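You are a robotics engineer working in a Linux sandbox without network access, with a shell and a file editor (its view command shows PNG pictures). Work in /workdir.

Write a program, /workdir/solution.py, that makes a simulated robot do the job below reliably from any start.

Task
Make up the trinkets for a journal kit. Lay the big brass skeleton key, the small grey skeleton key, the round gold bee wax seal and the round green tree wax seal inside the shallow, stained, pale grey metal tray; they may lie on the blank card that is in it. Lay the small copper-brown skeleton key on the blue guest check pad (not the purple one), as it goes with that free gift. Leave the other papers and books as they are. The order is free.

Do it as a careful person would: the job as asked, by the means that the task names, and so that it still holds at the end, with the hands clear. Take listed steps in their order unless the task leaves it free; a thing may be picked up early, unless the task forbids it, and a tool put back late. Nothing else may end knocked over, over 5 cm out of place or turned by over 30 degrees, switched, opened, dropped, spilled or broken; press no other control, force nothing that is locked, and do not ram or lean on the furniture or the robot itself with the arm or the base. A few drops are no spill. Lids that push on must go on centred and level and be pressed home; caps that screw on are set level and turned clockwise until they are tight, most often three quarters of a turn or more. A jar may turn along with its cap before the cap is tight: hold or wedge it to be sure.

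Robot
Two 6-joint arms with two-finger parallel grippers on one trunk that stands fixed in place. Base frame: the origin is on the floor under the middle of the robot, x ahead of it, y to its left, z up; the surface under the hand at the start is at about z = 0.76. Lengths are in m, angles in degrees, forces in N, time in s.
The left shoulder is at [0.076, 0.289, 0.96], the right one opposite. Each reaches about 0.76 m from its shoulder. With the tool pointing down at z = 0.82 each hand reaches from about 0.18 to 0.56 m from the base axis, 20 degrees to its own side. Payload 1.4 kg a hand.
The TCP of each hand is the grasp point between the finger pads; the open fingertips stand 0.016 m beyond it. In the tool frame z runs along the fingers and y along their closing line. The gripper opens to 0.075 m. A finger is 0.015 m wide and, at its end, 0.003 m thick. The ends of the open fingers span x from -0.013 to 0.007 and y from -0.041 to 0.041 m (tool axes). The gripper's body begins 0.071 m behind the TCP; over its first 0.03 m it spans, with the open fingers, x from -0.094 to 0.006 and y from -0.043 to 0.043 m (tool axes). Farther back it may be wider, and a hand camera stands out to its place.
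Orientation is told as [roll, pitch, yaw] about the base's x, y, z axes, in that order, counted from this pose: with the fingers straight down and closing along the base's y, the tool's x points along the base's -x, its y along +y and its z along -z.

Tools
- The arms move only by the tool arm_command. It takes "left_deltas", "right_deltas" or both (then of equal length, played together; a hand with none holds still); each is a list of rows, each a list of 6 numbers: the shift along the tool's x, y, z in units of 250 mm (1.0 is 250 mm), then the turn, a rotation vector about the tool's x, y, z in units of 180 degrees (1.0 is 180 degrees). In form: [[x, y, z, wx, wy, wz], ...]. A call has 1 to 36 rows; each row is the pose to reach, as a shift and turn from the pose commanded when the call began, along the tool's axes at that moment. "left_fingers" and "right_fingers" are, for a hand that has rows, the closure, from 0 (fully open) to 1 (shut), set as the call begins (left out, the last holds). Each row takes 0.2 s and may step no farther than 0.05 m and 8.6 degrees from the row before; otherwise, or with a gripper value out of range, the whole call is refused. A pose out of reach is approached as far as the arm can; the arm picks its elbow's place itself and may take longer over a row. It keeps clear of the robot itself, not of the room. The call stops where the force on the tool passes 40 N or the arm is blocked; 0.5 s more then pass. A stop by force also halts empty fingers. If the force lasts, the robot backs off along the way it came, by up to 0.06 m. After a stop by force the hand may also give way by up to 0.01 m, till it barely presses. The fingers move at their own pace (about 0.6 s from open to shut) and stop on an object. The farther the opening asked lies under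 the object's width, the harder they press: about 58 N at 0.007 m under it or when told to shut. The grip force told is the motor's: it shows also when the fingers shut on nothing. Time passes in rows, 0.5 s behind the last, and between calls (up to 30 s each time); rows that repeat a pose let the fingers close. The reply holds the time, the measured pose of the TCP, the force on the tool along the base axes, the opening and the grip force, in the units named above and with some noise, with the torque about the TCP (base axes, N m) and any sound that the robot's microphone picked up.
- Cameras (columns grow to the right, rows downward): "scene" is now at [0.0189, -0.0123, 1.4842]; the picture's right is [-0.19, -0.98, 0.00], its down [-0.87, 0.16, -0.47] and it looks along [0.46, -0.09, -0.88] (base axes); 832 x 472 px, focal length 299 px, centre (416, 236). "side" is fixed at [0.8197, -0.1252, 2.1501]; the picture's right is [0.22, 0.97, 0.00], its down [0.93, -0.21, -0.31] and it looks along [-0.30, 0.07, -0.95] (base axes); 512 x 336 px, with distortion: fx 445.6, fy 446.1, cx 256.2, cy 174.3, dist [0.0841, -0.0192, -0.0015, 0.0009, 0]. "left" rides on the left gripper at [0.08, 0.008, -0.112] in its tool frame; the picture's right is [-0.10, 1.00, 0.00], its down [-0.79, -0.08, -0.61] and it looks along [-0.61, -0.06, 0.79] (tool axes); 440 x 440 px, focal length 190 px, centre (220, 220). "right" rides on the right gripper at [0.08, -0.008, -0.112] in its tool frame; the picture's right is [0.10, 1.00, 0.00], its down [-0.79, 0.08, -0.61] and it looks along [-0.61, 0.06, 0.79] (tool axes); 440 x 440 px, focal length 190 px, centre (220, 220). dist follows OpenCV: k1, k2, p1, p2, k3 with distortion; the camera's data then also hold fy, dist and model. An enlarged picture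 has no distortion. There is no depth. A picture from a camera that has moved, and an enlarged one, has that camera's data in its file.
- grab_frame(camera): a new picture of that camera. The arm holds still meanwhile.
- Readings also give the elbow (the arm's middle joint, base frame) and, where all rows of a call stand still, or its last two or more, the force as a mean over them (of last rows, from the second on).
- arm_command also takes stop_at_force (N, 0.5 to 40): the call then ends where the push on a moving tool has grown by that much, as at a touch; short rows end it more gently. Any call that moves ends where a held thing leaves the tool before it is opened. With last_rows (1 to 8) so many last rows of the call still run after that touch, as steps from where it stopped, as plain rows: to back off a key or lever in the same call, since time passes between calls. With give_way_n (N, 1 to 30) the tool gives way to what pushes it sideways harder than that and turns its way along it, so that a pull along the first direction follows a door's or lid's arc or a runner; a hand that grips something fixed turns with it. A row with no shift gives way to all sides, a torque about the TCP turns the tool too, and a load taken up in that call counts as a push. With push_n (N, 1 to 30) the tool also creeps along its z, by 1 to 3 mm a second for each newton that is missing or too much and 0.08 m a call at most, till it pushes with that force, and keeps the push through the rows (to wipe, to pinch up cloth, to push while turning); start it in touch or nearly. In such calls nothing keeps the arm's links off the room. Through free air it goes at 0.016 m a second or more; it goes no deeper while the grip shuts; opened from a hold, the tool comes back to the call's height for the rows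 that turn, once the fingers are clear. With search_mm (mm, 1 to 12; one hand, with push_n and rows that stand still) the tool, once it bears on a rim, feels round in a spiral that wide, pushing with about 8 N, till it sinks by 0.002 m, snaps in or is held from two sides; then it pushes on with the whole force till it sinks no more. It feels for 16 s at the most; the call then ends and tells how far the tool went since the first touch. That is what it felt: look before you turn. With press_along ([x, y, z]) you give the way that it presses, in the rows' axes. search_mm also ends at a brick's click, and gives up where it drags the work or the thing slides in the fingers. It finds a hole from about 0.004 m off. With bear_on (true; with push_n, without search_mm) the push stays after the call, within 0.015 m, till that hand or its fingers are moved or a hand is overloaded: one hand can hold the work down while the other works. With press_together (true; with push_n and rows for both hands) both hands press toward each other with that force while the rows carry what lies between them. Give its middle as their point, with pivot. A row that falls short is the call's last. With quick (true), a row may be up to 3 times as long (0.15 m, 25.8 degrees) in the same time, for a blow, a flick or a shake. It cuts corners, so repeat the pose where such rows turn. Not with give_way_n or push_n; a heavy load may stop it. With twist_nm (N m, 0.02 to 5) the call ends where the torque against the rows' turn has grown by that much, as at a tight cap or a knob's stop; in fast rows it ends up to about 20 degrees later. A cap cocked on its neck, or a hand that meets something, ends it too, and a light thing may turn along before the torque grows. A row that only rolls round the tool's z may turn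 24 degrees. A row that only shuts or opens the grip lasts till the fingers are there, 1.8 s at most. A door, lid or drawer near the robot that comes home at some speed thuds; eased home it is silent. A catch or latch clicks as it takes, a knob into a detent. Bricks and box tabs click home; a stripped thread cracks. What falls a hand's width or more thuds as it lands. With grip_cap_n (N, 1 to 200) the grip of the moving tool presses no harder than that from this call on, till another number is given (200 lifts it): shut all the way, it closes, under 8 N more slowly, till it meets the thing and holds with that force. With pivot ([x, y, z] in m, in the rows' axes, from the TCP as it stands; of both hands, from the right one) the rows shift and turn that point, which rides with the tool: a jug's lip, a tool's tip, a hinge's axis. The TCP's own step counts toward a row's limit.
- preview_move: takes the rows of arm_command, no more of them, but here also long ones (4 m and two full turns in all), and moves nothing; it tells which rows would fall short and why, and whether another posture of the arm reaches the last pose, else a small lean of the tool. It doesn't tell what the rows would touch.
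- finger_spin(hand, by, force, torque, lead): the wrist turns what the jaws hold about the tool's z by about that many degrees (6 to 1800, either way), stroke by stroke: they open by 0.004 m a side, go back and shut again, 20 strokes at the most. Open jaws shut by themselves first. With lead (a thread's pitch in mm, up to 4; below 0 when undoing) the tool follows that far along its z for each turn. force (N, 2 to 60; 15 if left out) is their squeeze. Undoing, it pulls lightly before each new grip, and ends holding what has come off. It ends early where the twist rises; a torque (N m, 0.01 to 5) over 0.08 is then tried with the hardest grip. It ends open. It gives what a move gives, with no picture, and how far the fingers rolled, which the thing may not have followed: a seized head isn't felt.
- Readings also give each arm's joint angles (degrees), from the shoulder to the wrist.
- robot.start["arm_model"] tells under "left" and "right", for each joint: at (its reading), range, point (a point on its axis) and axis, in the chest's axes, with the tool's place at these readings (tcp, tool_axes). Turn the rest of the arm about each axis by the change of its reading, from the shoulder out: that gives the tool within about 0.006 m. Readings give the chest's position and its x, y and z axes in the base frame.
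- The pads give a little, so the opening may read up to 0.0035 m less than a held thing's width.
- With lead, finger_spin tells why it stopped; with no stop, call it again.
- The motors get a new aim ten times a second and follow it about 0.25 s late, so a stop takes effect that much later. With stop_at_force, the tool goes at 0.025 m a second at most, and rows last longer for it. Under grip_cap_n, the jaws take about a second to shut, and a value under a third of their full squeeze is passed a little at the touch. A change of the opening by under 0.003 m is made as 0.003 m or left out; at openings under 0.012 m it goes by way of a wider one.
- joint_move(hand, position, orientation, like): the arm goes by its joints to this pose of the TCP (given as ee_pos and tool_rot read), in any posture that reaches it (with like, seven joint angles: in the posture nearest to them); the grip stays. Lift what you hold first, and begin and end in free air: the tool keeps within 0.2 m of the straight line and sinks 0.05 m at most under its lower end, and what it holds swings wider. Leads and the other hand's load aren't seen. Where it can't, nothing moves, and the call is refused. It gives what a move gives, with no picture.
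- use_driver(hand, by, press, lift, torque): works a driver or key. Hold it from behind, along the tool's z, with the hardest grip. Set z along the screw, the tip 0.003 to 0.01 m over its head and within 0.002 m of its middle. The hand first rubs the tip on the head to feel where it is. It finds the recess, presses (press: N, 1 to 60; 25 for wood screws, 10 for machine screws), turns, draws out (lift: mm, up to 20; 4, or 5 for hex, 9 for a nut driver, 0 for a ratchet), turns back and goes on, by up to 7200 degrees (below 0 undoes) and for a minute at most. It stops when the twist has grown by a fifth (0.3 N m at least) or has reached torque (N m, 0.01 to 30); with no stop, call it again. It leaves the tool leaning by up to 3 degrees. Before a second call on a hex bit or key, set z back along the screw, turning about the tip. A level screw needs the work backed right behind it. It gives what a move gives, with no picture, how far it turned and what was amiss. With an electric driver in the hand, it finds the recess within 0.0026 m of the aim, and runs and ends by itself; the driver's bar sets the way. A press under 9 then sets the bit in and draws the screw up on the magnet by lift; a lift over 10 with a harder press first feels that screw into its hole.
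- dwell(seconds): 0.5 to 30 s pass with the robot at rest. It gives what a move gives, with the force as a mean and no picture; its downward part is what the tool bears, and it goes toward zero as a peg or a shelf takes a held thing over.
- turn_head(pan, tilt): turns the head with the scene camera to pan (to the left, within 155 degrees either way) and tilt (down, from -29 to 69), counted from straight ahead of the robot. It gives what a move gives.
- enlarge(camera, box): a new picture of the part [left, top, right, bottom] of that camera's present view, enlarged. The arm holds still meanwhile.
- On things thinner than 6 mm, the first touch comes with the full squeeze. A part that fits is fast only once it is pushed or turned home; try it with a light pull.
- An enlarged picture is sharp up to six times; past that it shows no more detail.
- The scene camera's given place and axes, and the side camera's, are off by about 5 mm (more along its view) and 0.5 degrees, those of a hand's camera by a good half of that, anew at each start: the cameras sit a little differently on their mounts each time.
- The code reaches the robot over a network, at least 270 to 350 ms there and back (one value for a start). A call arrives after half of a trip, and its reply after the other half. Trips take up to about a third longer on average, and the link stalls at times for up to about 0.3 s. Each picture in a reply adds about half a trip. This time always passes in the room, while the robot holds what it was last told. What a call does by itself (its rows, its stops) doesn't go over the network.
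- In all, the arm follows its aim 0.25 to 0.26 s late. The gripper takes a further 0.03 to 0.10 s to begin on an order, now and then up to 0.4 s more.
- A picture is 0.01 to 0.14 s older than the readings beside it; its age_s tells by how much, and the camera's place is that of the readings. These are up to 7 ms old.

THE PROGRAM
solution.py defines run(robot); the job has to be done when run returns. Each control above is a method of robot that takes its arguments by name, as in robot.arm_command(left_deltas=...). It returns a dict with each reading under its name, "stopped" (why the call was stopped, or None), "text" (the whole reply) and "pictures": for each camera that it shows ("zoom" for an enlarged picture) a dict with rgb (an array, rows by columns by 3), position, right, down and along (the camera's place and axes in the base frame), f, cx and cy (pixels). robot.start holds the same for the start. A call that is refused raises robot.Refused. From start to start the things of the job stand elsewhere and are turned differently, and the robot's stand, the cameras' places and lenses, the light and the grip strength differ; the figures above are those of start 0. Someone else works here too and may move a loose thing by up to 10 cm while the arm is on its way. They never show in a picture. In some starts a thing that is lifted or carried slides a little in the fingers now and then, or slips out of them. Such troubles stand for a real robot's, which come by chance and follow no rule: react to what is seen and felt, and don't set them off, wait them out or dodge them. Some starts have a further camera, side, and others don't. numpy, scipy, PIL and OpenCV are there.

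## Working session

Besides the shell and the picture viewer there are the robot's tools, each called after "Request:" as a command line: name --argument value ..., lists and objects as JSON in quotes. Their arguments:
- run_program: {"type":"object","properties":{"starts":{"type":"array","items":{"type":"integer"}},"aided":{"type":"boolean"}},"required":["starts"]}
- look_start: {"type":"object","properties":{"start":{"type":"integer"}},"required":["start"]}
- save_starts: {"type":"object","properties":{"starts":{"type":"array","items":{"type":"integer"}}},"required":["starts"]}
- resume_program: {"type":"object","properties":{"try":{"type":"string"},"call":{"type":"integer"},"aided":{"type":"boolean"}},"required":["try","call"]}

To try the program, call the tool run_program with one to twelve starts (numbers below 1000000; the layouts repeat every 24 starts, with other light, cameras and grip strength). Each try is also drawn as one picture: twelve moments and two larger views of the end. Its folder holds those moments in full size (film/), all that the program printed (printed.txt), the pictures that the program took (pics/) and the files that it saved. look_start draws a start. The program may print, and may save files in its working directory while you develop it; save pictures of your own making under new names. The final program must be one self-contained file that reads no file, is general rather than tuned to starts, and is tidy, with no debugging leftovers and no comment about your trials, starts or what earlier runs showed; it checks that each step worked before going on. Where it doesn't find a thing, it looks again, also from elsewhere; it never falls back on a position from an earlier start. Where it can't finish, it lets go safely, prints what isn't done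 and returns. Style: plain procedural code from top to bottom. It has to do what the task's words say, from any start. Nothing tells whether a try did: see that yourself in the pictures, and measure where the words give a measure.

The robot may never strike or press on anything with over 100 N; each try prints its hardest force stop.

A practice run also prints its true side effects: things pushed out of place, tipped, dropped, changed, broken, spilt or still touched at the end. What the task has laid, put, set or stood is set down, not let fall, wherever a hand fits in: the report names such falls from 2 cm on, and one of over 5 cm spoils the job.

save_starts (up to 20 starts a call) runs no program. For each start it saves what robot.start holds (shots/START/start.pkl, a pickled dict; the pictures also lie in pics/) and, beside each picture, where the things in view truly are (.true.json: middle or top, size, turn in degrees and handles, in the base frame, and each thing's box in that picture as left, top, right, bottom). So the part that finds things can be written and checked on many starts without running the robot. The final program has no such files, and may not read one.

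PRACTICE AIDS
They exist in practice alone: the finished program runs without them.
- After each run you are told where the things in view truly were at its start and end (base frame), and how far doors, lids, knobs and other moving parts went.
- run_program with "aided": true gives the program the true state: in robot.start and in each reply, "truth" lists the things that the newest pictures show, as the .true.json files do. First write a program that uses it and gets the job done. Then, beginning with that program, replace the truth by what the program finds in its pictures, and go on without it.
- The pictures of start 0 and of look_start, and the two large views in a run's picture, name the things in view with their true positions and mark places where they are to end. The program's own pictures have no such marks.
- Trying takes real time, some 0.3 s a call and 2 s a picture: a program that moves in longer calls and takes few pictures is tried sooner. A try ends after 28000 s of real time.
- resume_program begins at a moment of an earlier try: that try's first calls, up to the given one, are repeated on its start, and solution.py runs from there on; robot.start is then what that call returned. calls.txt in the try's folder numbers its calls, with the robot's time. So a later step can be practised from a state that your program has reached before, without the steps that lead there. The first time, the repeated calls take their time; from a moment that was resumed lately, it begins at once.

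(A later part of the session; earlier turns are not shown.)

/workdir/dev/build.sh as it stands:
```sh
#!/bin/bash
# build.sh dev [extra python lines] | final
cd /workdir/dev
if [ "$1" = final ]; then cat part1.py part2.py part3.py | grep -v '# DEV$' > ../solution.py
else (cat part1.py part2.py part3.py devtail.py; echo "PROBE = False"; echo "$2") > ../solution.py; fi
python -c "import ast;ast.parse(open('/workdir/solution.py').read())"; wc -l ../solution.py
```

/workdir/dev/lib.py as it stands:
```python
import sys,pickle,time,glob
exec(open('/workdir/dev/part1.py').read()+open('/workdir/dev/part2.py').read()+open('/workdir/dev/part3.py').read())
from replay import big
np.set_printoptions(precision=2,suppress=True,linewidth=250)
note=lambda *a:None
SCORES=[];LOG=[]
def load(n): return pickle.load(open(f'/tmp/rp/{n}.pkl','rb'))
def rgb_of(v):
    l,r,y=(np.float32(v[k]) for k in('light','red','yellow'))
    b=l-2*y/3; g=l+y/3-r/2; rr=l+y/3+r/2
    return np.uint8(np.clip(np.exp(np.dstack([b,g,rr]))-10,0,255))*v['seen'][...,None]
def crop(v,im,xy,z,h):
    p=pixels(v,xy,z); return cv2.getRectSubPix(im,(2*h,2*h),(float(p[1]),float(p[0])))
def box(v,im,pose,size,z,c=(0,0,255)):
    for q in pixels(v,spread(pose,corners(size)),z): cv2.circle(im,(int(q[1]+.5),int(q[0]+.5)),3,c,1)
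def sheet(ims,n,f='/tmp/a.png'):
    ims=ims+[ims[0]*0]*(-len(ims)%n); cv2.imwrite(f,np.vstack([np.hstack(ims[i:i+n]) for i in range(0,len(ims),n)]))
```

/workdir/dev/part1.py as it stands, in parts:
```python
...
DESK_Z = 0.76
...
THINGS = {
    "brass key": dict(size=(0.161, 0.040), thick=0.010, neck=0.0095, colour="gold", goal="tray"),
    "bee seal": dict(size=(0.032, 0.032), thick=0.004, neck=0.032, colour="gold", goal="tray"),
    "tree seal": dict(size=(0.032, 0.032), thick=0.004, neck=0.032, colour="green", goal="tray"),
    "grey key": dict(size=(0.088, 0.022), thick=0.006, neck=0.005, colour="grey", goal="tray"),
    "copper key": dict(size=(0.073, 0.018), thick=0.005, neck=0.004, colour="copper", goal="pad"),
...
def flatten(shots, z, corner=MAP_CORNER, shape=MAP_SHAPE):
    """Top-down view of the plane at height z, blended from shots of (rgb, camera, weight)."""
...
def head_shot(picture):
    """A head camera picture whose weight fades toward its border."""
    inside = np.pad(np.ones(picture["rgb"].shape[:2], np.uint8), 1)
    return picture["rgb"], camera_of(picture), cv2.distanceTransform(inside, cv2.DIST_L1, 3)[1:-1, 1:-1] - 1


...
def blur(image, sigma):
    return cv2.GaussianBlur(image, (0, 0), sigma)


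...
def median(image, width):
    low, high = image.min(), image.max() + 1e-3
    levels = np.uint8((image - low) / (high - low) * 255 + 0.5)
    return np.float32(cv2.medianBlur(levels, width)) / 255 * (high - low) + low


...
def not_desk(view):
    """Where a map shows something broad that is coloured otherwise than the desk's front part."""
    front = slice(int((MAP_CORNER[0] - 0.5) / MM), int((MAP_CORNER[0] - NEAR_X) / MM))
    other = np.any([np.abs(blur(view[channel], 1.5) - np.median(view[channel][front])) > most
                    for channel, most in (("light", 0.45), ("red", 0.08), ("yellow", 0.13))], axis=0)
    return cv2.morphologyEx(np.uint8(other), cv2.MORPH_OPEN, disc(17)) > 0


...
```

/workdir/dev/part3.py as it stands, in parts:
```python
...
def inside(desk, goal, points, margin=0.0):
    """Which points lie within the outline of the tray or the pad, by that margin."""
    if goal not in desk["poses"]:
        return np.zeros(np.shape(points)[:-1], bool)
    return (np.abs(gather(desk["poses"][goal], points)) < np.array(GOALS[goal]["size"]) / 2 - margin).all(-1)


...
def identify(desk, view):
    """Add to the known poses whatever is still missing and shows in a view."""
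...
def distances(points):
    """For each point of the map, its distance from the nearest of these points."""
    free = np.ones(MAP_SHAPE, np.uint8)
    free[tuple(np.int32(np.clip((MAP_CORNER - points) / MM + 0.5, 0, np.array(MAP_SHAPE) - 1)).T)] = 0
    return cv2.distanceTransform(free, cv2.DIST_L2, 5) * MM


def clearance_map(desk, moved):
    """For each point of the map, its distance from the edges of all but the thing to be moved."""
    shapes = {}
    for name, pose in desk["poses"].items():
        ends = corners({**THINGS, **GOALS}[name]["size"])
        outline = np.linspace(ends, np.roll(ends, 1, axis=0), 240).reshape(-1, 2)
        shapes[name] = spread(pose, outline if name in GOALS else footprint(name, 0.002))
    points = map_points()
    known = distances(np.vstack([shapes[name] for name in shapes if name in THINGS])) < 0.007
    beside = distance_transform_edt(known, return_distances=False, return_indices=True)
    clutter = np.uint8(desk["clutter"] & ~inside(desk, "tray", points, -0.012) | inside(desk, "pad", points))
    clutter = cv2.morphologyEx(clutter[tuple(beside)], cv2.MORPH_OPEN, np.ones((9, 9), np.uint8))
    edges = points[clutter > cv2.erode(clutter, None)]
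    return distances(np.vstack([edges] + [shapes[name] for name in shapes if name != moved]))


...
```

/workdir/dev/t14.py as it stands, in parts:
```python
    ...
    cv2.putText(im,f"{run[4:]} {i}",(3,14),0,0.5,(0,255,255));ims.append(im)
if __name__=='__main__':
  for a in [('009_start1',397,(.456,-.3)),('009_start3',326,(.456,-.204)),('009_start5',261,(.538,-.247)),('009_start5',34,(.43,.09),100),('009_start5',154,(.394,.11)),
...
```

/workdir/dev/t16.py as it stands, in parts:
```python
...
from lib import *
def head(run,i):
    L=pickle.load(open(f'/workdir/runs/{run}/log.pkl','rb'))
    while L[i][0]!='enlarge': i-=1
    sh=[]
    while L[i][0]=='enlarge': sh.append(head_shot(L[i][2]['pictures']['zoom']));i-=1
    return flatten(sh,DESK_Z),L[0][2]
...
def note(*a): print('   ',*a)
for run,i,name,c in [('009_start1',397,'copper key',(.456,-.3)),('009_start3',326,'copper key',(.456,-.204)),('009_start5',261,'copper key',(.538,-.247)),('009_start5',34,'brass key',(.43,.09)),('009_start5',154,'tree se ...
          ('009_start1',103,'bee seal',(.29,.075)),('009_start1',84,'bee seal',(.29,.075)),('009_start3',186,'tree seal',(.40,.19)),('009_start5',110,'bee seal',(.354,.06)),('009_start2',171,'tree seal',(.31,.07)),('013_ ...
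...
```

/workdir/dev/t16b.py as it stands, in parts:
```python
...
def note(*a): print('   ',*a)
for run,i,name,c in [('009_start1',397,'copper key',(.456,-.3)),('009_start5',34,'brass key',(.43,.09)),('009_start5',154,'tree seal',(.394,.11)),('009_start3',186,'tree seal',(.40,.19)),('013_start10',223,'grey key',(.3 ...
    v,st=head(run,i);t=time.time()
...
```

View /workdir/runs/015_start7206/film.png

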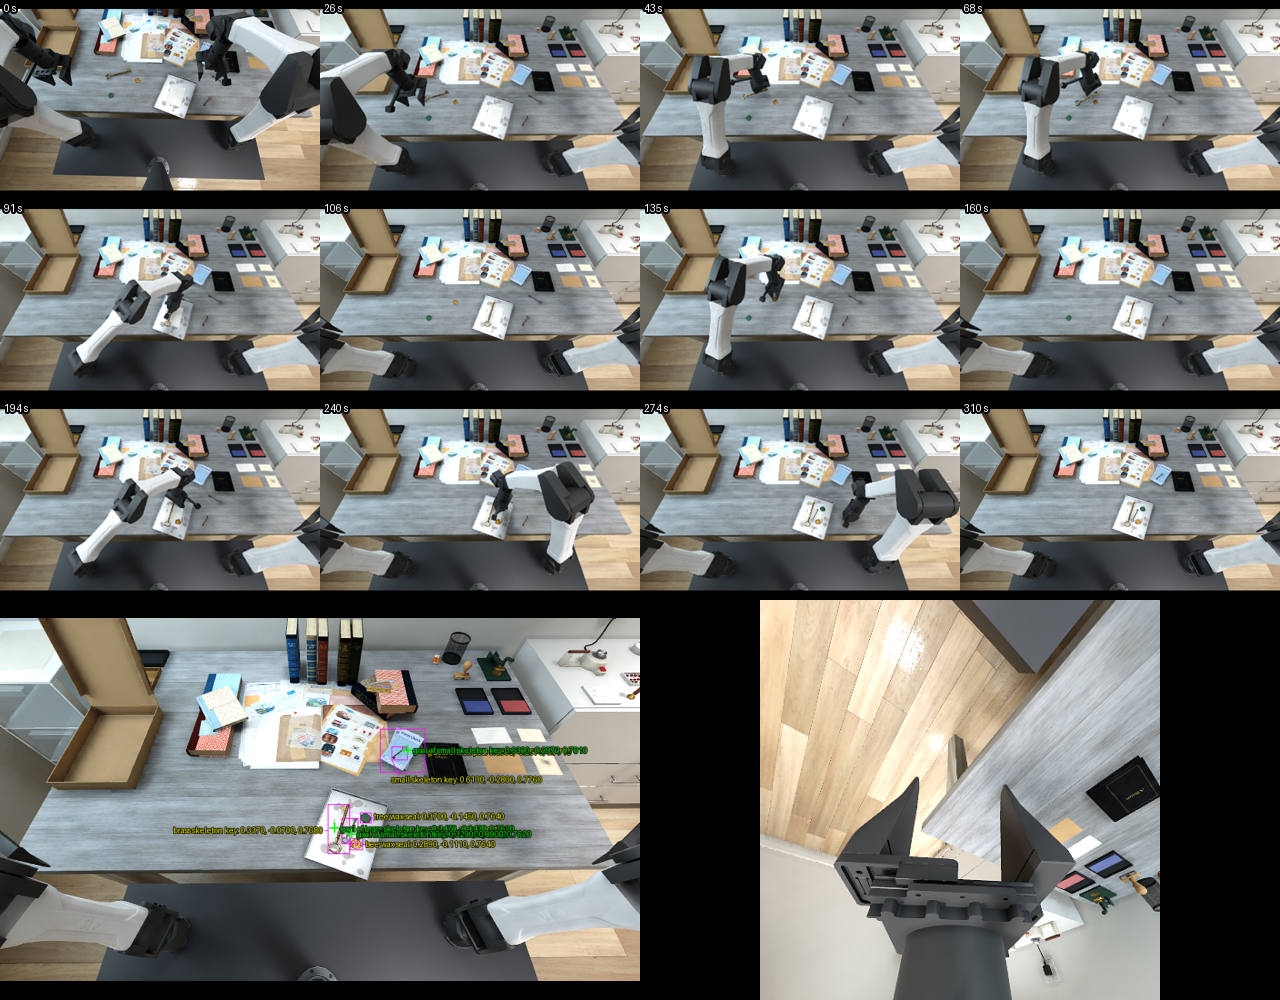

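```bash
cd /workdir/dev; cat > t28.py <<'EOF'
from lib import *
src=open('t16.py').read();exec(src[src.index('def head'):src.index('ims=[]')])
v,st=head('015_start12000',66)
desk=dict(poses={},last={});identify(desk,v);desk['clutter']=not_desk(v)
im=rgb_of(v).copy();raw=im.copy();cl=clearance_map(desk,'tree seal');im[cl<0.0005]=(0,0,255)
cv2.imwrite('/tmp/a.png',np.vstack([raw[330:,200:1200],im[330:,200:1200]]))
front=slice(300,595)
for c in('light','red','yellow'): print(c,np.median(v[c][front]),blur(v[c],1.5)[540:580:8,400:520:15]-np.median(v[c][front]))
EOF
python t28.py
```

```text
light 5.0175867 [[-0.05 -0.04  0.01 -0.63 -0.88 -0.01 -0.04 -0.02]
 [ 0.   -0.02  0.02 -0.83 -0.76 -0.21 -0.08 -0.04]
 [-0.1  -0.08 -0.01 -0.74 -0.74 -0.24 -0.05  0.01]
 [-0.05 -0.05 -0.02 -0.33 -0.86 -0.12 -0.09 -0.07]
 [-0.38 -0.4  -0.37 -0.41 -0.41 -0.45 -0.47 -0.4 ]]
red 0.022629976 [[-0.03 -0.03 -0.03 -0.34 -0.57 -0.02 -0.01 -0.01]
 [-0.03 -0.03 -0.03 -0.48 -0.47 -0.   -0.   -0.  ]
 [-0.03 -0.02 -0.03 -0.45 -0.48  0.   -0.01 -0.01]
 [-0.03 -0.03 -0.03 -0.17 -0.46 -0.   -0.   -0.01]
 [ 0.01  0.01  0.    0.03  0.02  0.03  0.04  0.03]]
yellow 0.062324047 [[-0.05 -0.05 -0.05  0.04  0.05 -0.02 -0.01 -0.01]
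 [-0.05 -0.05 -0.05  0.07  0.1   0.02 -0.   -0.01]
 [-0.04 -0.04 -0.04  0.02  0.07  0.03 -0.01 -0.02]
 [-0.05 -0.04 -0.04 -0.03  0.12 -0.   -0.01 -0.  ]
 [ 0.    0.01  0.01  0.03  0.04  0.05  0.06  0.05]]
```

View /tmp/a.png

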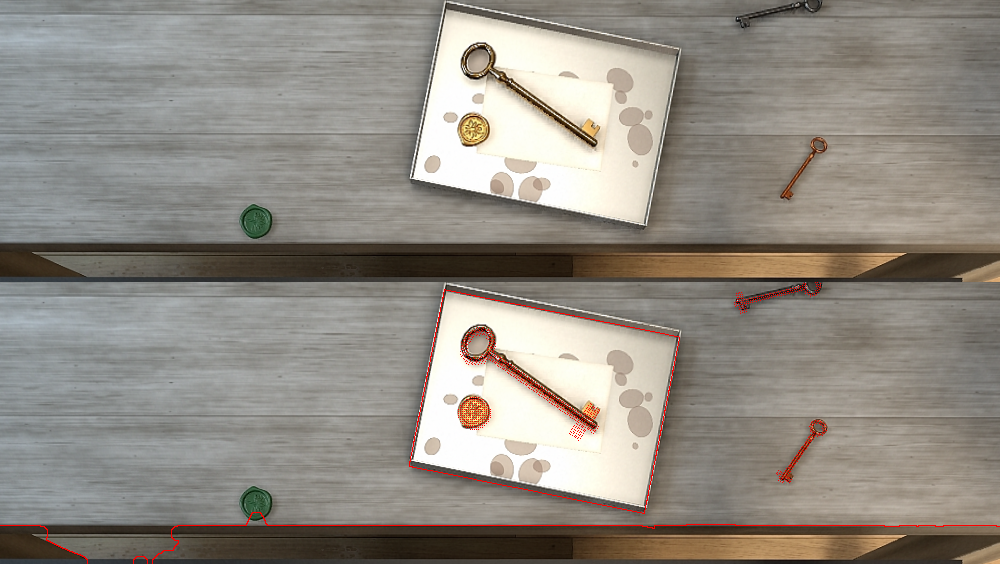

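```bash
cd /workdir/dev; python - <<'EOF'
s=open('part3.py').read()
old=s[s.index('    known = distances('):s.index('    edges = points[clutter')]
new='''    clutter = desk["clutter"] & ~inside(desk, "tray", points, -0.012) | inside(desk, "pad", points)
    near_things = distances(np.vstack([shapes[name] for name in shapes if name in THINGS])) < 0.007
    beside = distance_transform_edt(clutter & near_things, return_distances=False, return_indices=True)
    clutter = cv2.morphologyEx(np.uint8(clutter[tuple(beside)]), cv2.MORPH_OPEN, np.ones((9, 9), np.uint8))
'''
open('part3.py','w').write(s.replace(old,new))
s=open('t16b.py').read()
s=s.replace("('013_start10',223,'grey key',(.397,-.214))]","('015_start12000',66,'tree seal',(.248,.224)),('009_start5',261,'copper key',(.538,-.247)),('014_start8',260,'copper key',(.532,-.238)),('014_start2',272,'copper key',(.496,-.217)),('014_start10',86,'bee seal',(.313,.036)),('014_start10',226,'grey key',(.394,-.213))]")
open('t16b.py','w').write(s)
EOF
time python t16b.py
```

```text
009_start1 copper key [ 456.16 -300.41   20.85] {'yaw': 0.0, 'along': -0.0015, 'pitch': 0.0, 'opening': 0.026, 'room': 0.0002} 42 10.7
009_start5 brass key [427.95  88.16 112.48] {'yaw': 180.0, 'along': -0.0032, 'pitch': 0.0, 'opening': 0.0315, 'room': 0.0005} 135 10.3
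009_start5 tree seal [394.54 109.91   0.  ] {'yaw': 345.0, 'along': 0.0, 'pitch': 0.0, 'opening': 0.054, 'room': 0.0} 151 12.8
009_start3 tree seal [400.4  188.49   0.  ] {'yaw': 90.0, 'along': 0.0, 'pitch': 0.0, 'opening': 0.054, 'room': 0.0061} 173 13.1
015_start12000 tree seal [248.07 223.79   0.  ] {'yaw': 0.0, 'along': 0.0, 'pitch': 0.0, 'opening': 0.054, 'room': 0.0151} 158 11.3
009_start5 copper key [ 538.51 -246.9   317.92] {'yaw': 0.0, 'along': -0.0015, 'pitch': -8.0, 'opening': 0.026, 'room': 0.0002} 29 9.3
014_start8 copper key [ 531.99 -237.91  100.99] {'yaw': 180.0, 'along': -0.0161, 'pitch': 0.0, 'opening': 0.017, 'room': 0.0043} 24 11.1
014_start2 copper key [ 496.42 -217.18  288.79] {'yaw': 180.0, 'along': -0.0015, 'pitch': 0.0, 'opening': 0.026, 'room': 0.0151} 29 10.3
014_start10 bee seal [312.78  36.26  -0.  ] {'yaw': 345.0, 'along': 0.0, 'pitch': 0.0, 'opening': 0.054, 'room': 0.0005} 162 10.1
014_start10 grey key [ 394.18 -213.3   274.53] {'yaw': 0.0, 'along': 0.0158, 'pitch': 0.0, 'opening': 0.027, 'room': 0.0083} 169 7.8
real	1m51.345s
user	1m50.035s
sys	0m1.652s
```

View /tmp/a.png

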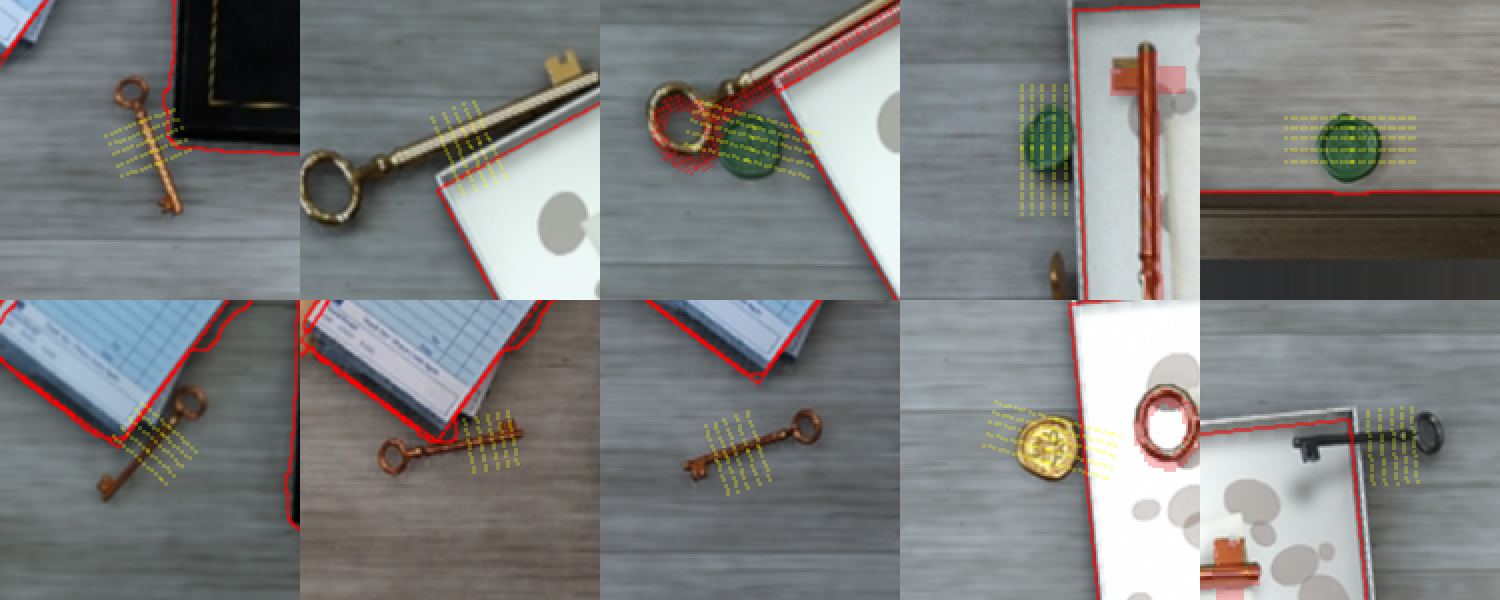

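```bash
cd /workdir/dev; ./build.sh final; awk 'length>112{print FNR": "length}' ../solution.py; grep -cE "note\(|LOG|SCORES|DEV|truth|pickle" ../solution.py; cp ../solution.py final_v1.py
```

```text
1019 ../solution.py
0
```

Request:
run_program --starts '[12,13,14,15,16,17]'

```text
start 12: the program ran to its end; ended at 256 s after 153 calls; force stops 0; side effects: none; picture: runs/016_start12/film.png
truly, at the start (base frame, m): brass skeleton key middle [0.423, 0.171, 0.765], turned 162.0 degrees; dyeing tray top [0.319, -0.019, 0.762], turned 92.0 degrees; bee wax seal middle [0.369, 0.28, 0.762], turned -60.0 degrees; tree wax seal middle [0.302, 0.307, 0.762], turned 101.0 degrees; small skeleton key middle [0.315, -0.22, 0.763], turned 99.0 degrees; small skeleton key middle [0.254, -0.212, 0.762], turned 78.0 degrees; guest check pad middle [0.63, -0.247, 0.771], turned -126.0 degrees; dyeing tray middle [0.319, -0.019, 0.767], turned 92.0 degrees; blank dyeing card middle [0.319, -0.019, 0.762], turned 95.0 degrees; manila tag card middle [0.624, 0.116, 0.767], turned -80.0 degrees; grey receipt card middle [0.624, 0.063, 0.768], turned -92.0 degrees; postage stamp middle [0.656, 0.091, 0.77], turned -125.0 degrees; sleigh envelope middle [0.604, -0.024, 0.765], turned -113.0 degrees; postage stamp middle [0.661, 0.068, 0.771], turned -111.0 degrees; postage stamp middle [0.671, 0.1, 0.77], turned -63.0 degrees; vellum stamp envelope middle [0.673, 0.085, 0.771], turned -97.0 degrees
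truly, at the end (base frame, m): brass skeleton key middle [0.337, -0.001, 0.768], turned 92.0 degrees; dyeing tray top [0.319, -0.019, 0.762], turned 92.0 degrees; bee wax seal middle [0.277, 0.033, 0.764], turned -19.0 degrees; tree wax seal middle [0.283, -0.028, 0.764], turned 11.0 degrees; small skeleton key middle [0.388, -0.082, 0.765], turned 89.0 degrees; small skeleton key middle [0.616, -0.232, 0.776], turned -52.0 degrees; guest check pad middle [0.63, -0.247, 0.771], turned -126.0 degrees
truly, parts that move: red diamond book cover turns from 0 (shut) to 178 (open) degrees: -0 at the start, -0 to -0 on the way, -0 at the end; top check of the blue pad turns from 0 (shut) to 170 (open) degrees: -0 at the start, -0 to -0 on the way, -0 at the end; black album cover turns from 0 (shut) to 178 (open) degrees: -0 at the start, -0 to -0 on the way, -0 at the end; top check of the purple pad turns from 0 (shut) to 170 (open) degrees: -0 at the start, -0 to -0 on the way, -0 at the end
Done: both seals and two keys lie in the tray, and the copper key lies on the blue pad.

start 13: the program ran to its end; ended at 362 s after 204 calls; force stops 0; side effects: none; picture: runs/016_start13/film.png
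truly, at the start (base frame, m): brass skeleton key middle [0.466, 0.329, 0.765], turned 74.0 degrees; dyeing tray top [0.34, 0.001, 0.762], turned -89.0 degrees; bee wax seal middle [0.339, 0.294, 0.762], turned -136.0 degrees; tree wax seal middle [0.276, 0.284, 0.762], turned 95.0 degrees; small skeleton key middle [0.474, -0.231, 0.763], turned 83.0 degrees; small skeleton key middle [0.248, -0.278, 0.762], turned 28.0 degrees; guest check pad middle [0.63, -0.247, 0.771], turned -126.0 degrees; dyeing tray middle [0.34, 0.001, 0.767], turned -89.0 degrees; blank dyeing card middle [0.34, 0.001, 0.762], turned -86.0 degrees; sleigh envelope middle [0.604, -0.024, 0.765], turned -113.0 degrees; top check of the blue pad middle [0.625, -0.244, 0.774], turned to -0.0 degrees (shut 0.0, open 170.0); top check of the purple pad middle [0.633, -0.243, 0.767], turned to -0.0 degrees (shut 0.0, open 170.0); guest check pad middle [0.638, -0.245, 0.764], turned -115.0 degrees; teddy bear envelope middle [0.643, -0.032, 0.765], turned -113.0 degrees; black album cover middle [0.576, -0.381, 0.771], turned to -0.0 degrees (shut 0.0, open 178.0); black album middle [0.576, -0.384, 0.766], turned 88.0 degrees
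truly, at the end (base frame, m): brass skeleton key middle [0.352, 0.018, 0.768], turned 65.0 degrees; dyeing tray top [0.34, 0.001, 0.762], turned -89.0 degrees; bee wax seal middle [0.316, 0.066, 0.764], turned -145.0 degrees; tree wax seal middle [0.381, -0.022, 0.764], turned 28.0 degrees; small skeleton key middle [0.347, -0.089, 0.765], turned 4.0 degrees; small skeleton key middle [0.615, -0.232, 0.776], turned -50.0 degrees; guest check pad middle [0.63, -0.247, 0.771], turned -126.0 degrees
truly, parts that move: top check of the blue pad turns from 0 (shut) to 170 (open) degrees: -0 at the start, -0 to -0 on the way, -0 at the end; top check of the purple pad turns from 0 (shut) to 170 (open) degrees: -0 at the start, -0 to -0 on the way, -0 at the end; black album cover turns from 0 (shut) to 178 (open) degrees: -0 at the start, -0 to -0 on the way, -0 at the end; red diamond book cover turns from 0 (shut) to 178 (open) degrees: -0 at the start, -0 to -0 on the way, -0 at the end
Done: both seals and two keys lie in the tray, and the copper key lies on the blue pad.

start 14: the program ran to its end; ended at 283 s after 176 calls; force stops 0; side effects: none; picture: runs/016_start14/film.png
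truly, at the start (base frame, m): brass skeleton key middle [0.357, 0.242, 0.765], turned 25.0 degrees; dyeing tray top [0.328, -0.026, 0.762], turned 11.0 degrees; bee wax seal middle [0.437, 0.15, 0.762], turned -58.0 degrees; tree wax seal middle [0.439, 0.352, 0.762], turned 137.0 degrees; small skeleton key middle [0.322, -0.201, 0.763], turned 161.0 degrees; small skeleton key middle [0.376, -0.339, 0.762], turned 129.0 degrees; guest check pad middle [0.63, -0.247, 0.771], turned -126.0 degrees; dyeing tray middle [0.328, -0.026, 0.767], turned 11.0 degrees; blank dyeing card middle [0.328, -0.026, 0.762], turned 14.0 degrees; manila tag card middle [0.624, 0.116, 0.767], turned -80.0 degrees; top check of the blue pad middle [0.625, -0.244, 0.774], turned to -0.0 degrees (shut 0.0, open 170.0); sleigh envelope middle [0.604, -0.024, 0.765], turned -113.0 degrees; top check of the purple pad middle [0.633, -0.243, 0.767], turned to -0.0 degrees (shut 0.0, open 170.0); grey receipt card middle [0.624, 0.063, 0.768], turned -92.0 degrees; guest check pad middle [0.638, -0.245, 0.764], turned -115.0 degrees; black album cover middle [0.576, -0.381, 0.771], turned to -0.0 degrees (shut 0.0, open 178.0)
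truly, at the end (base frame, m): brass skeleton key middle [0.332, -0.006, 0.768], turned 16.0 degrees; dyeing tray top [0.328, -0.026, 0.762], turned 11.0 degrees; bee wax seal middle [0.356, -0.059, 0.764], turned -38.0 degrees; tree wax seal middle [0.299, -0.074, 0.764], turned 147.0 degrees; small skeleton key middle [0.271, 0.029, 0.765], turned -169.0 degrees; small skeleton key middle [0.613, -0.234, 0.776], turned 121.0 degrees; guest check pad middle [0.63, -0.247, 0.771], turned -126.0 degrees
truly, parts that move: top check of the blue pad turns from 0 (shut) to 170 (open) degrees: -0 at the start, -0 to -0 on the way, -0 at the end; top check of the purple pad turns from 0 (shut) to 170 (open) degrees: -0 at the start, -0 to -0 on the way, -0 at the end; black album cover turns from 0 (shut) to 178 (open) degrees: -0 at the start, -0 to -0 on the way, -0 at the end; red diamond book cover turns from 0 (shut) to 178 (open) degrees: -0 at the start, -0 to -0 on the way, -0 at the end
Done: both seals and two keys lie in the tray, and the copper key lies on the blue pad.

start 15: the program ran to its end; ended at 323 s after 189 calls; force stops 0; side effects: none; picture: runs/016_start15/film.png
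truly, at the start (base frame, m): brass skeleton key middle [0.479, 0.328, 0.765], turned 64.0 degrees; dyeing tray top [0.327, -0.029, 0.762], turned -10.0 degrees; bee wax seal middle [0.307, 0.217, 0.762], turned -113.0 degrees; tree wax seal middle [0.349, 0.293, 0.762], turned -63.0 degrees; small skeleton key middle [0.45, -0.268, 0.763], turned -26.0 degrees; small skeleton key middle [0.376, -0.381, 0.762], turned -154.0 degrees; guest check pad middle [0.63, -0.247, 0.771], turned -126.0 degrees; dyeing tray middle [0.327, -0.029, 0.767], turned -10.0 degrees; blank dyeing card middle [0.327, -0.029, 0.762], turned -7.0 degrees; manila tag card middle [0.624, 0.116, 0.767], turned -80.0 degrees; grey receipt card middle [0.624, 0.063, 0.768], turned -92.0 degrees; sleigh envelope middle [0.604, -0.024, 0.765], turned -113.0 degrees; top check of the blue pad middle [0.625, -0.244, 0.774], turned to -0.0 degrees (shut 0.0, open 170.0); postage stamp middle [0.656, 0.091, 0.77], turned -125.0 degrees; top check of the purple pad middle [0.633, -0.243, 0.767], turned to -0.0 degrees (shut 0.0, open 170.0); postage stamp middle [0.661, 0.068, 0.771], turned -111.0 degrees
truly, at the end (base frame, m): brass skeleton key middle [0.342, -0.012, 0.768], turned -13.0 degrees; dyeing tray top [0.327, -0.029, 0.762], turned -10.0 degrees; bee wax seal middle [0.301, -0.059, 0.764], turned -171.0 degrees; tree wax seal middle [0.374, -0.081, 0.764], turned -23.0 degrees; small skeleton key middle [0.341, -0.038, 0.765], turned -14.0 degrees; small skeleton key middle [0.617, -0.235, 0.776], turned 129.0 degrees; guest check pad middle [0.63, -0.246, 0.771], turned -126.0 degrees
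truly, parts that move: top check of the blue pad turns from 0 (shut) to 170 (open) degrees: -0 at the start, -0 to -0 on the way, -0 at the end; top check of the purple pad turns from 0 (shut) to 170 (open) degrees: -0 at the start, -0 to -0 on the way, -0 at the end; black album cover turns from 0 (shut) to 178 (open) degrees: -0 at the start, -0 to -0 on the way, -0 at the end; red diamond book cover turns from 0 (shut) to 178 (open) degrees: -0 at the start, -0 to -0 on the way, -0 at the end
Done: both seals and two keys lie in the tray, and the copper key lies on the blue pad.

start 16: the program ran to its end; ended at 286 s after 163 calls; force stops 0; side effects: none; picture: runs/016_start16/film.png
truly, at the start (base frame, m): brass skeleton key middle [0.451, 0.343, 0.765], turned 90.0 degrees; dyeing tray top [0.312, -0.086, 0.762], turned -174.0 degrees; bee wax seal middle [0.324, 0.303, 0.762], turned -29.0 degrees; tree wax seal middle [0.33, 0.22, 0.762], turned 1.0 degrees; small skeleton key middle [0.455, -0.235, 0.763], turned -32.0 degrees; small skeleton key middle [0.302, -0.246, 0.762], turned 49.0 degrees; guest check pad middle [0.63, -0.247, 0.771], turned -126.0 degrees; dyeing tray middle [0.312, -0.086, 0.767], turned -174.0 degrees; blank dyeing card middle [0.312, -0.086, 0.762], turned -171.0 degrees; top check of the blue pad middle [0.625, -0.244, 0.774], turned to -0.0 degrees (shut 0.0, open 170.0); top check of the purple pad middle [0.633, -0.243, 0.767], turned to -0.0 degrees (shut 0.0, open 170.0); black album cover middle [0.576, -0.381, 0.771], turned to -0.0 degrees (shut 0.0, open 178.0); guest check pad middle [0.638, -0.245, 0.764], turned -115.0 degrees; black album middle [0.576, -0.384, 0.766], turned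 88.0 degrees; sleigh envelope middle [0.604, -0.024, 0.765], turned -113.0 degrees; teddy bear envelope middle [0.643, -0.032, 0.765], turned -113.0 degrees
truly, at the end (base frame, m): brass skeleton key middle [0.322, -0.066, 0.768], turned 10.0 degrees; dyeing tray top [0.312, -0.086, 0.762], turned -174.0 degrees; bee wax seal middle [0.301, -0.132, 0.764], turned -8.0 degrees; tree wax seal middle [0.348, -0.12, 0.764], turned 20.0 degrees; small skeleton key middle [0.372, -0.014, 0.765], turned 9.0 degrees; small skeleton key middle [0.614, -0.235, 0.776], turned -49.0 degrees; guest check pad middle [0.63, -0.247, 0.771], turned -126.0 degrees
truly, parts that move: top check of the blue pad turns from 0 (shut) to 170 (open) degrees: -0 at the start, -0 to -0 on the way, -0 at the end; top check of the purple pad turns from 0 (shut) to 170 (open) degrees: -0 at the start, -0 to -0 on the way, -0 at the end; black album cover turns from 0 (shut) to 178 (open) degrees: -0 at the start, -0 to -0 on the way, -0 at the end; red diamond book cover turns from 0 (shut) to 178 (open) degrees: -0 at the start, -0 to -0 on the way, -0 at the end
Done: both seals and two keys lie in the tray, and the copper key lies on the blue pad.

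start 17: the program ran to its end; ended at 421 s after 268 calls; force stops 0; side effects: none; picture: runs/016_start17/film.png
truly, at the start (base frame, m): brass skeleton key middle [0.318, 0.294, 0.765], turned 172.0 degrees; dyeing tray top [0.365, -0.001, 0.762], turned 88.0 degrees; bee wax seal middle [0.431, 0.189, 0.762], turned -152.0 degrees; tree wax seal middle [0.212, 0.141, 0.762], turned 40.0 degrees; small skeleton key middle [0.405, -0.248, 0.763], turned -176.0 degrees; small skeleton key middle [0.215, -0.271, 0.762], turned 11.0 degrees; guest check pad middle [0.58, -0.247, 0.771], turned -126.0 degrees; dyeing tray middle [0.365, -0.001, 0.767], turned 88.0 degrees; blank dyeing card middle [0.365, -0.001, 0.762], turned 91.0 degrees; sleigh envelope middle [0.554, -0.024, 0.765], turned -113.0 degrees; manila tag card middle [0.574, 0.116, 0.767], turned -80.0 degrees; grey receipt card middle [0.574, 0.063, 0.768], turned -92.0 degrees; top check of the blue pad middle [0.575, -0.244, 0.774], turned to -0.0 degrees (shut 0.0, open 170.0); teddy bear envelope middle [0.593, -0.032, 0.765], turned -113.0 degrees; top check of the purple pad middle [0.583, -0.243, 0.767], turned to -0.0 degrees (shut 0.0, open 170.0); guest check pad middle [0.588, -0.245, 0.764], turned -115.0 degrees
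truly, at the end (base frame, m): brass skeleton key middle [0.348, 0.013, 0.768], turned 92.0 degrees; dyeing tray top [0.365, -0.001, 0.762], turned 88.0 degrees; bee wax seal middle [0.399, 0.063, 0.764], turned 177.0 degrees; tree wax seal middle [0.405, -0.013, 0.764], turned -9.0 degrees; small skeleton key middle [0.385, -0.095, 0.765], turned -177.0 degrees; small skeleton key middle [0.548, -0.235, 0.776], turned -49.0 degrees; guest check pad middle [0.58, -0.247, 0.771], turned -126.0 degrees
truly, parts that move: top check of the blue pad turns from 0 (shut) to 170 (open) degrees: -0 at the start, -0 to -0 on the way, -0 at the end; top check of the purple pad turns from 0 (shut) to 170 (open) degrees: -0 at the start, -0 to -0 on the way, -0 at the end; red diamond book cover turns from 0 (shut) to 178 (open) degrees: -0 at the start, -0 to -0 on the way, -0 at the end; black album cover turns from 0 (shut) to 178 (open) degrees: -0 at the start, -0 to -0 on the way, -0 at the end
Done: both seals and two keys lie in the tray, and the copper key lies on the blue pad.
```

```bash
cd /workdir/runs; head -c 1500 016_start17/calls.txt; echo; ls 016_start17 016_start17/pics | head -30; for s in 12 13 14 15 16 17; do echo == $s; grep -iE "stop|left the|thud|refus" 016_start$s/calls.txt | grep -v "stop_at_force" | cut -c1-160 | head; done
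```

```text
1 1.9 s arm_command
2 2.2 s enlarge
3 5.4 s arm_command
4 7.4 s arm_command
5 7.7 s enlarge
6 10.7 s arm_command
7 12.3 s turn_head
8 12.6 s grab_frame
9 13.1 s enlarge
10 13.7 s enlarge
11 27.3 s arm_command
12 27.8 s preview_move
13 30.0 s arm_command
14 31.8 s arm_command
15 32.1 s grab_frame
16 34.0 s arm_command
17 34.3 s grab_frame
18 36.2 s arm_command
19 36.6 s grab_frame
20 39.1 s arm_command
21 40.3 s arm_command
22 41.7 s arm_command
23 43.4 s arm_command
24 44.6 s arm_command
25 45.8 s preview_move
26 49.4 s arm_command
27 49.8 s grab_frame
28 51.8 s arm_command
29 53.8 s arm_command
30 55.1 s arm_command
31 56.4 s arm_command
32 57.6 s arm_command
33 58.9 s arm_command
34 60.8 s arm_command
35 64.2 s arm_command
36 67.0 s arm_command
37 68.4 s turn_head
38 68.9 s grab_frame
39 69.3 s enlarge
40 69.8 s enlarge
41 77.0 s arm_command
42 77.5 s preview_move
43 81.6 s arm_command
44 82.8 s arm_command
45 83.1 s grab_frame
46 84.8 s arm_command
47 85.1 s grab_frame
48 86.9 s arm_command
49 87.2 s grab_frame
50 89.8 s arm_command
51 91.0 s arm_command
52 92.3 s arm_command
53 93.6 s arm_command
54 95.2 s arm_command
55 96.7 s arm_command
56 99.4 s preview_move
57 101.7 s arm_command
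58 102.0 s grab_frame
59 104.1 s arm_command
60 106.4 s arm_command
61 107.6 s arm_command
62 108.9 s arm_command
63 110.1 s arm_command
64 111.3 s arm_command
65 112.7 s arm_command
66 114.5 s arm_command
67 116.9 s arm_command
68 119.8 s arm_command
69 121.1 s turn_head
70 121.4 s grab_fra
016_start17:
calls.txt
film
film.png
pics
printed.txt
solution.py

016_start17/pics:
000_left.json
000_left.png
000_right.json
000_right.png
000_scene.json
000_scene.png
000_side.json
000_side.png
002_zoom.json
002_zoom.png
006_zoom.json
006_zoom.png
010_scene.json
010_scene.png
011_zoom.json
011_zoom.png
012_zoom.json
012_zoom.png
018_left.json
018_left.png
021_left.json
== 12
== 13
== 14
== 15
== 16
== 17
```

```bash
cd /workdir/dev; cat ../runs/016_start17/pics/011_zoom.json | head -c 600; echo; cat > maps.py <<'EOF'
"""maps.py last run... | all run : top-down head maps rebuilt from a run's pictures"""
from lib import *
import json,os
def surveys(run):
    fs=sorted(glob.glob(f'/workdir/runs/{run}/pics/*.png'),key=lambda f:int(os.path.basename(f).split('_')[0]));out=[];cur=None
    for f in fs:
        n,k=os.path.basename(f)[:-4].split('_')
        if k=='scene' and int(n)>0: cur=[];out.append((int(n),cur))
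        elif k=='zoom' and cur is not None: cur.append(f)
        else: cur=None
    return out
def build(fs):
    sh=[]
    for f in fs:
        p=json.load(open(f[:-4]+'.json'));p['rgb']=cv2.imread(f)[...,::-1];sh.append(head_shot(p))
    return flatten(sh,DESK_Z)
if __name__=='__main__':
    ims=[]
    for run in sys.argv[2:]:
        S=surveys(run)
        for n,fs in (S[-1:] if sys.argv[1]=='last' else S):
            im=rgb_of(build(fs))
            im=im[60:612,480:1080] if sys.argv[1]=='last' else cv2.resize(im[60:612,230:1130],None,fx=.42,fy=.42,interpolation=cv2.INTER_AREA)
            if sys.argv[1]=='last': im=cv2.resize(im,None,fx=.8,fy=.8,interpolation=cv2.INTER_AREA)
            im=im.copy();cv2.putText(im,f'{run} {n}',(4,14),0,.5,(0,255,255),1);ims.append(im)
    sheet(ims,3 if sys.argv[1]=='last' else 4)
EOF
python maps.py last 016_start{12,13,14,15,16,17}; cp /tmp/a.png /tmp/last.png; python maps.py all 016_start17
```

```text
{"position": [0.0227, -0.0001, 1.4858], "right": [-0.0007, -1.0, 0.0], "down": [-0.8664, 0.0006, -0.4994], "along": [0.4994, -0.0004, -0.8664], "f": 783.1, "cx": 101.3, "cy": 213.3, "age_s": 0.048}
```

View /tmp/last.png

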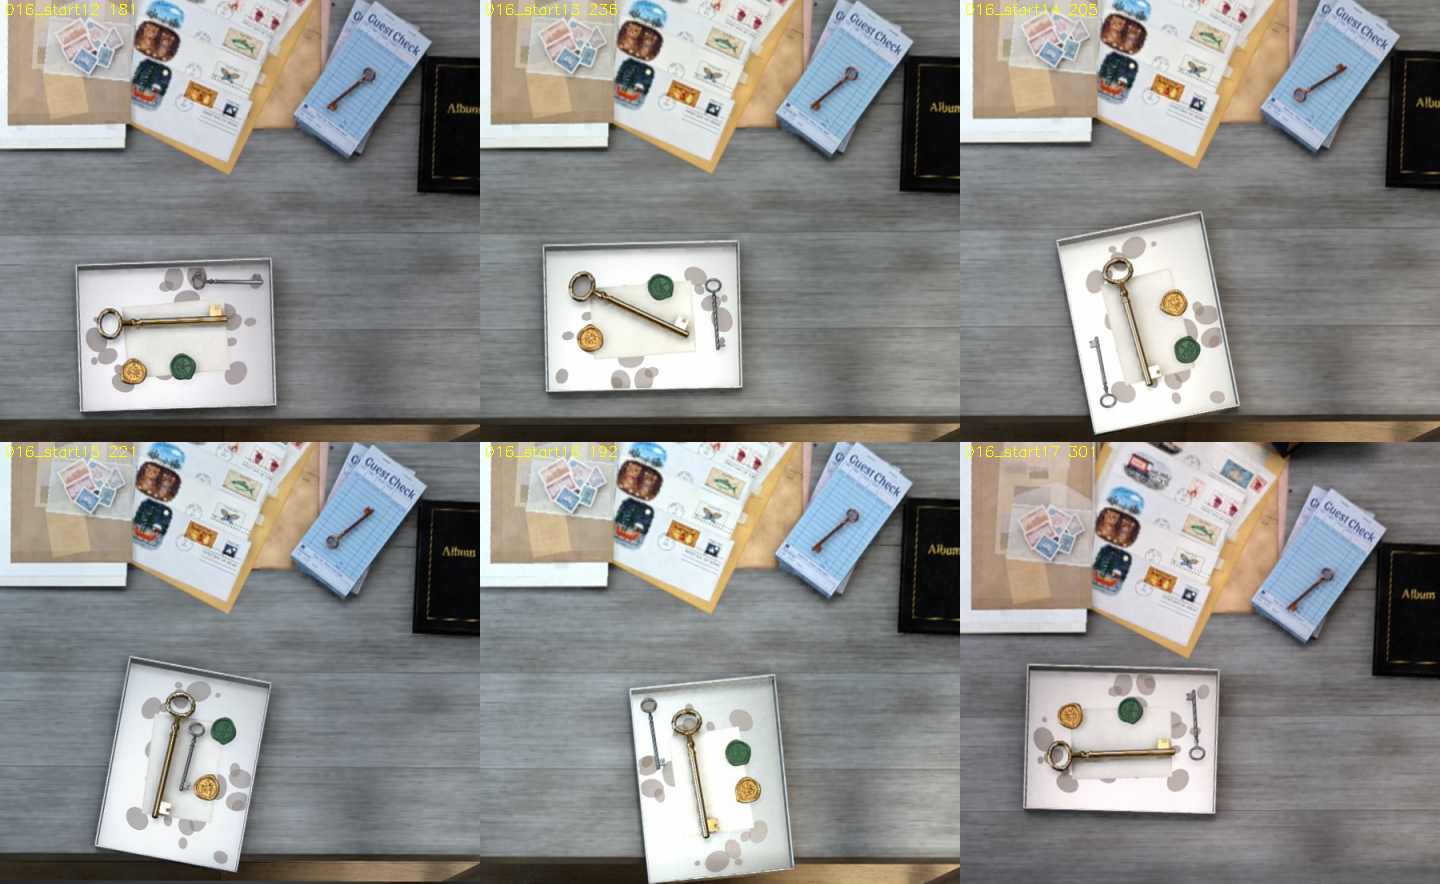

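View /tmp/a.png

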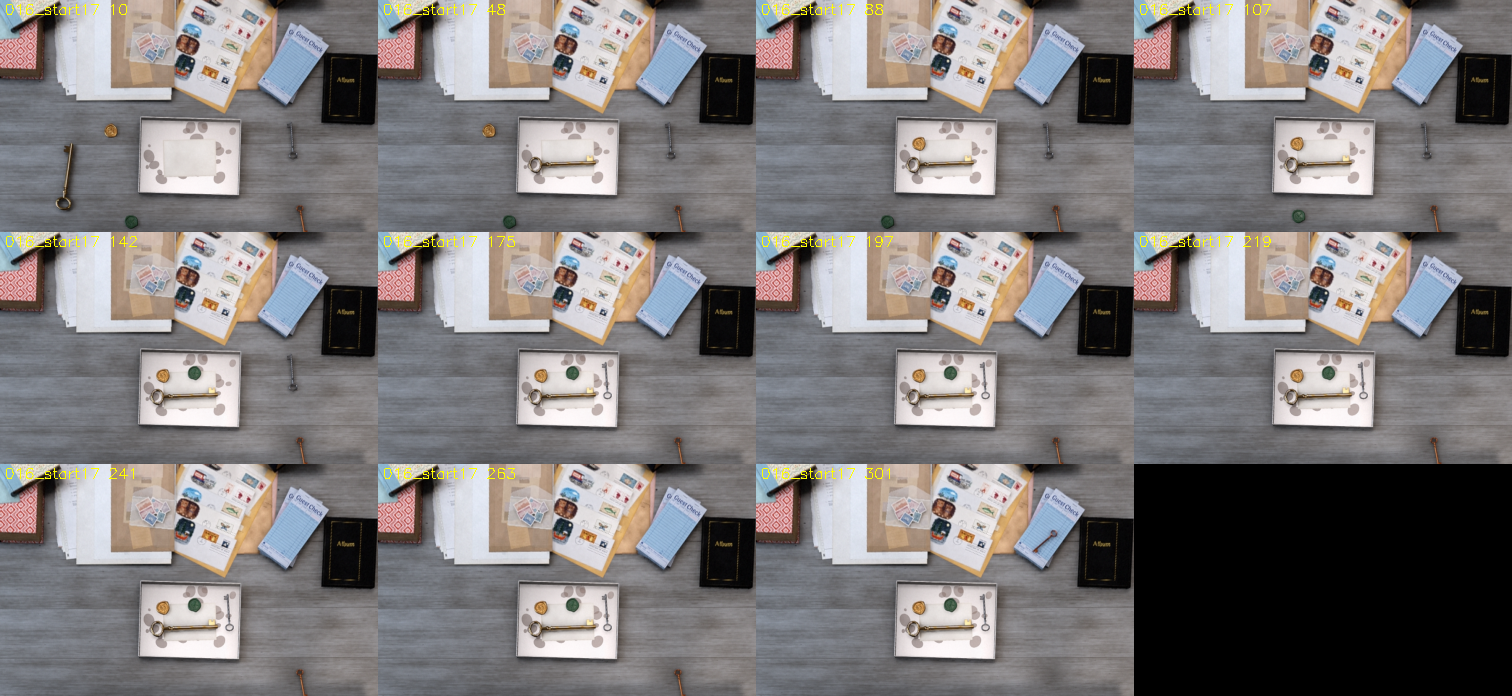

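```bash
cd /workdir/dev; ./build.sh dev
```

```text
1078 ../solution.py
```

Request:
run_program --starts '[17]' --aided true

```text
start 17: the program ran to its end; ended at 405 s after 254 calls; force stops 0; side effects: none; picture: runs/017_start17/film.png
truly, at the start (base frame, m): brass skeleton key middle [0.318, 0.294, 0.765], turned 172.0 degrees; dyeing tray top [0.365, -0.001, 0.762], turned 88.0 degrees; bee wax seal middle [0.431, 0.189, 0.762], turned -152.0 degrees; tree wax seal middle [0.212, 0.141, 0.762], turned 40.0 degrees; small skeleton key middle [0.405, -0.248, 0.763], turned -176.0 degrees; small skeleton key middle [0.215, -0.271, 0.762], turned 11.0 degrees; guest check pad middle [0.58, -0.247, 0.771], turned -126.0 degrees; dyeing tray middle [0.365, -0.001, 0.767], turned 88.0 degrees; blank dyeing card middle [0.365, -0.001, 0.762], turned 91.0 degrees; sleigh envelope middle [0.554, -0.024, 0.765], turned -113.0 degrees; manila tag card middle [0.574, 0.116, 0.767], turned -80.0 degrees; grey receipt card middle [0.574, 0.063, 0.768], turned -92.0 degrees; top check of the blue pad middle [0.575, -0.244, 0.774], turned to -0.0 degrees (shut 0.0, open 170.0); teddy bear envelope middle [0.593, -0.032, 0.765], turned -113.0 degrees; top check of the purple pad middle [0.583, -0.243, 0.767], turned to -0.0 degrees (shut 0.0, open 170.0); guest check pad middle [0.588, -0.245, 0.764], turned -115.0 degrees
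truly, at the end (base frame, m): brass skeleton key middle [0.348, 0.015, 0.768], turned 92.0 degrees; dyeing tray top [0.365, -0.001, 0.762], turned 88.0 degrees; bee wax seal middle [0.4, 0.063, 0.764], turned 178.0 degrees; tree wax seal middle [0.405, -0.005, 0.764], turned -20.0 degrees; small skeleton key middle [0.377, -0.093, 0.765], turned -172.0 degrees; small skeleton key middle [0.556, -0.232, 0.776], turned -48.0 degrees; guest check pad middle [0.58, -0.247, 0.771], turned -126.0 degrees
truly, parts that move: top check of the blue pad turns from 0 (shut) to 170 (open) degrees: -0 at the start, -0 to -0 on the way, -0 at the end; top check of the purple pad turns from 0 (shut) to 170 (open) degrees: -0 at the start, -0 to -0 on the way, -0 at the end; red diamond book cover turns from 0 (shut) to 178 (open) degrees: -0 at the start, -0 to -0 on the way, -0 at the end; black album cover turns from 0 (shut) to 178 (open) degrees: -0 at the start, -0 to -0 on the way, -0 at the end
Done: both seals and two keys lie in the tray, and the copper key lies on the blue pad.
calls 255 cpu 91 attempts 10
```

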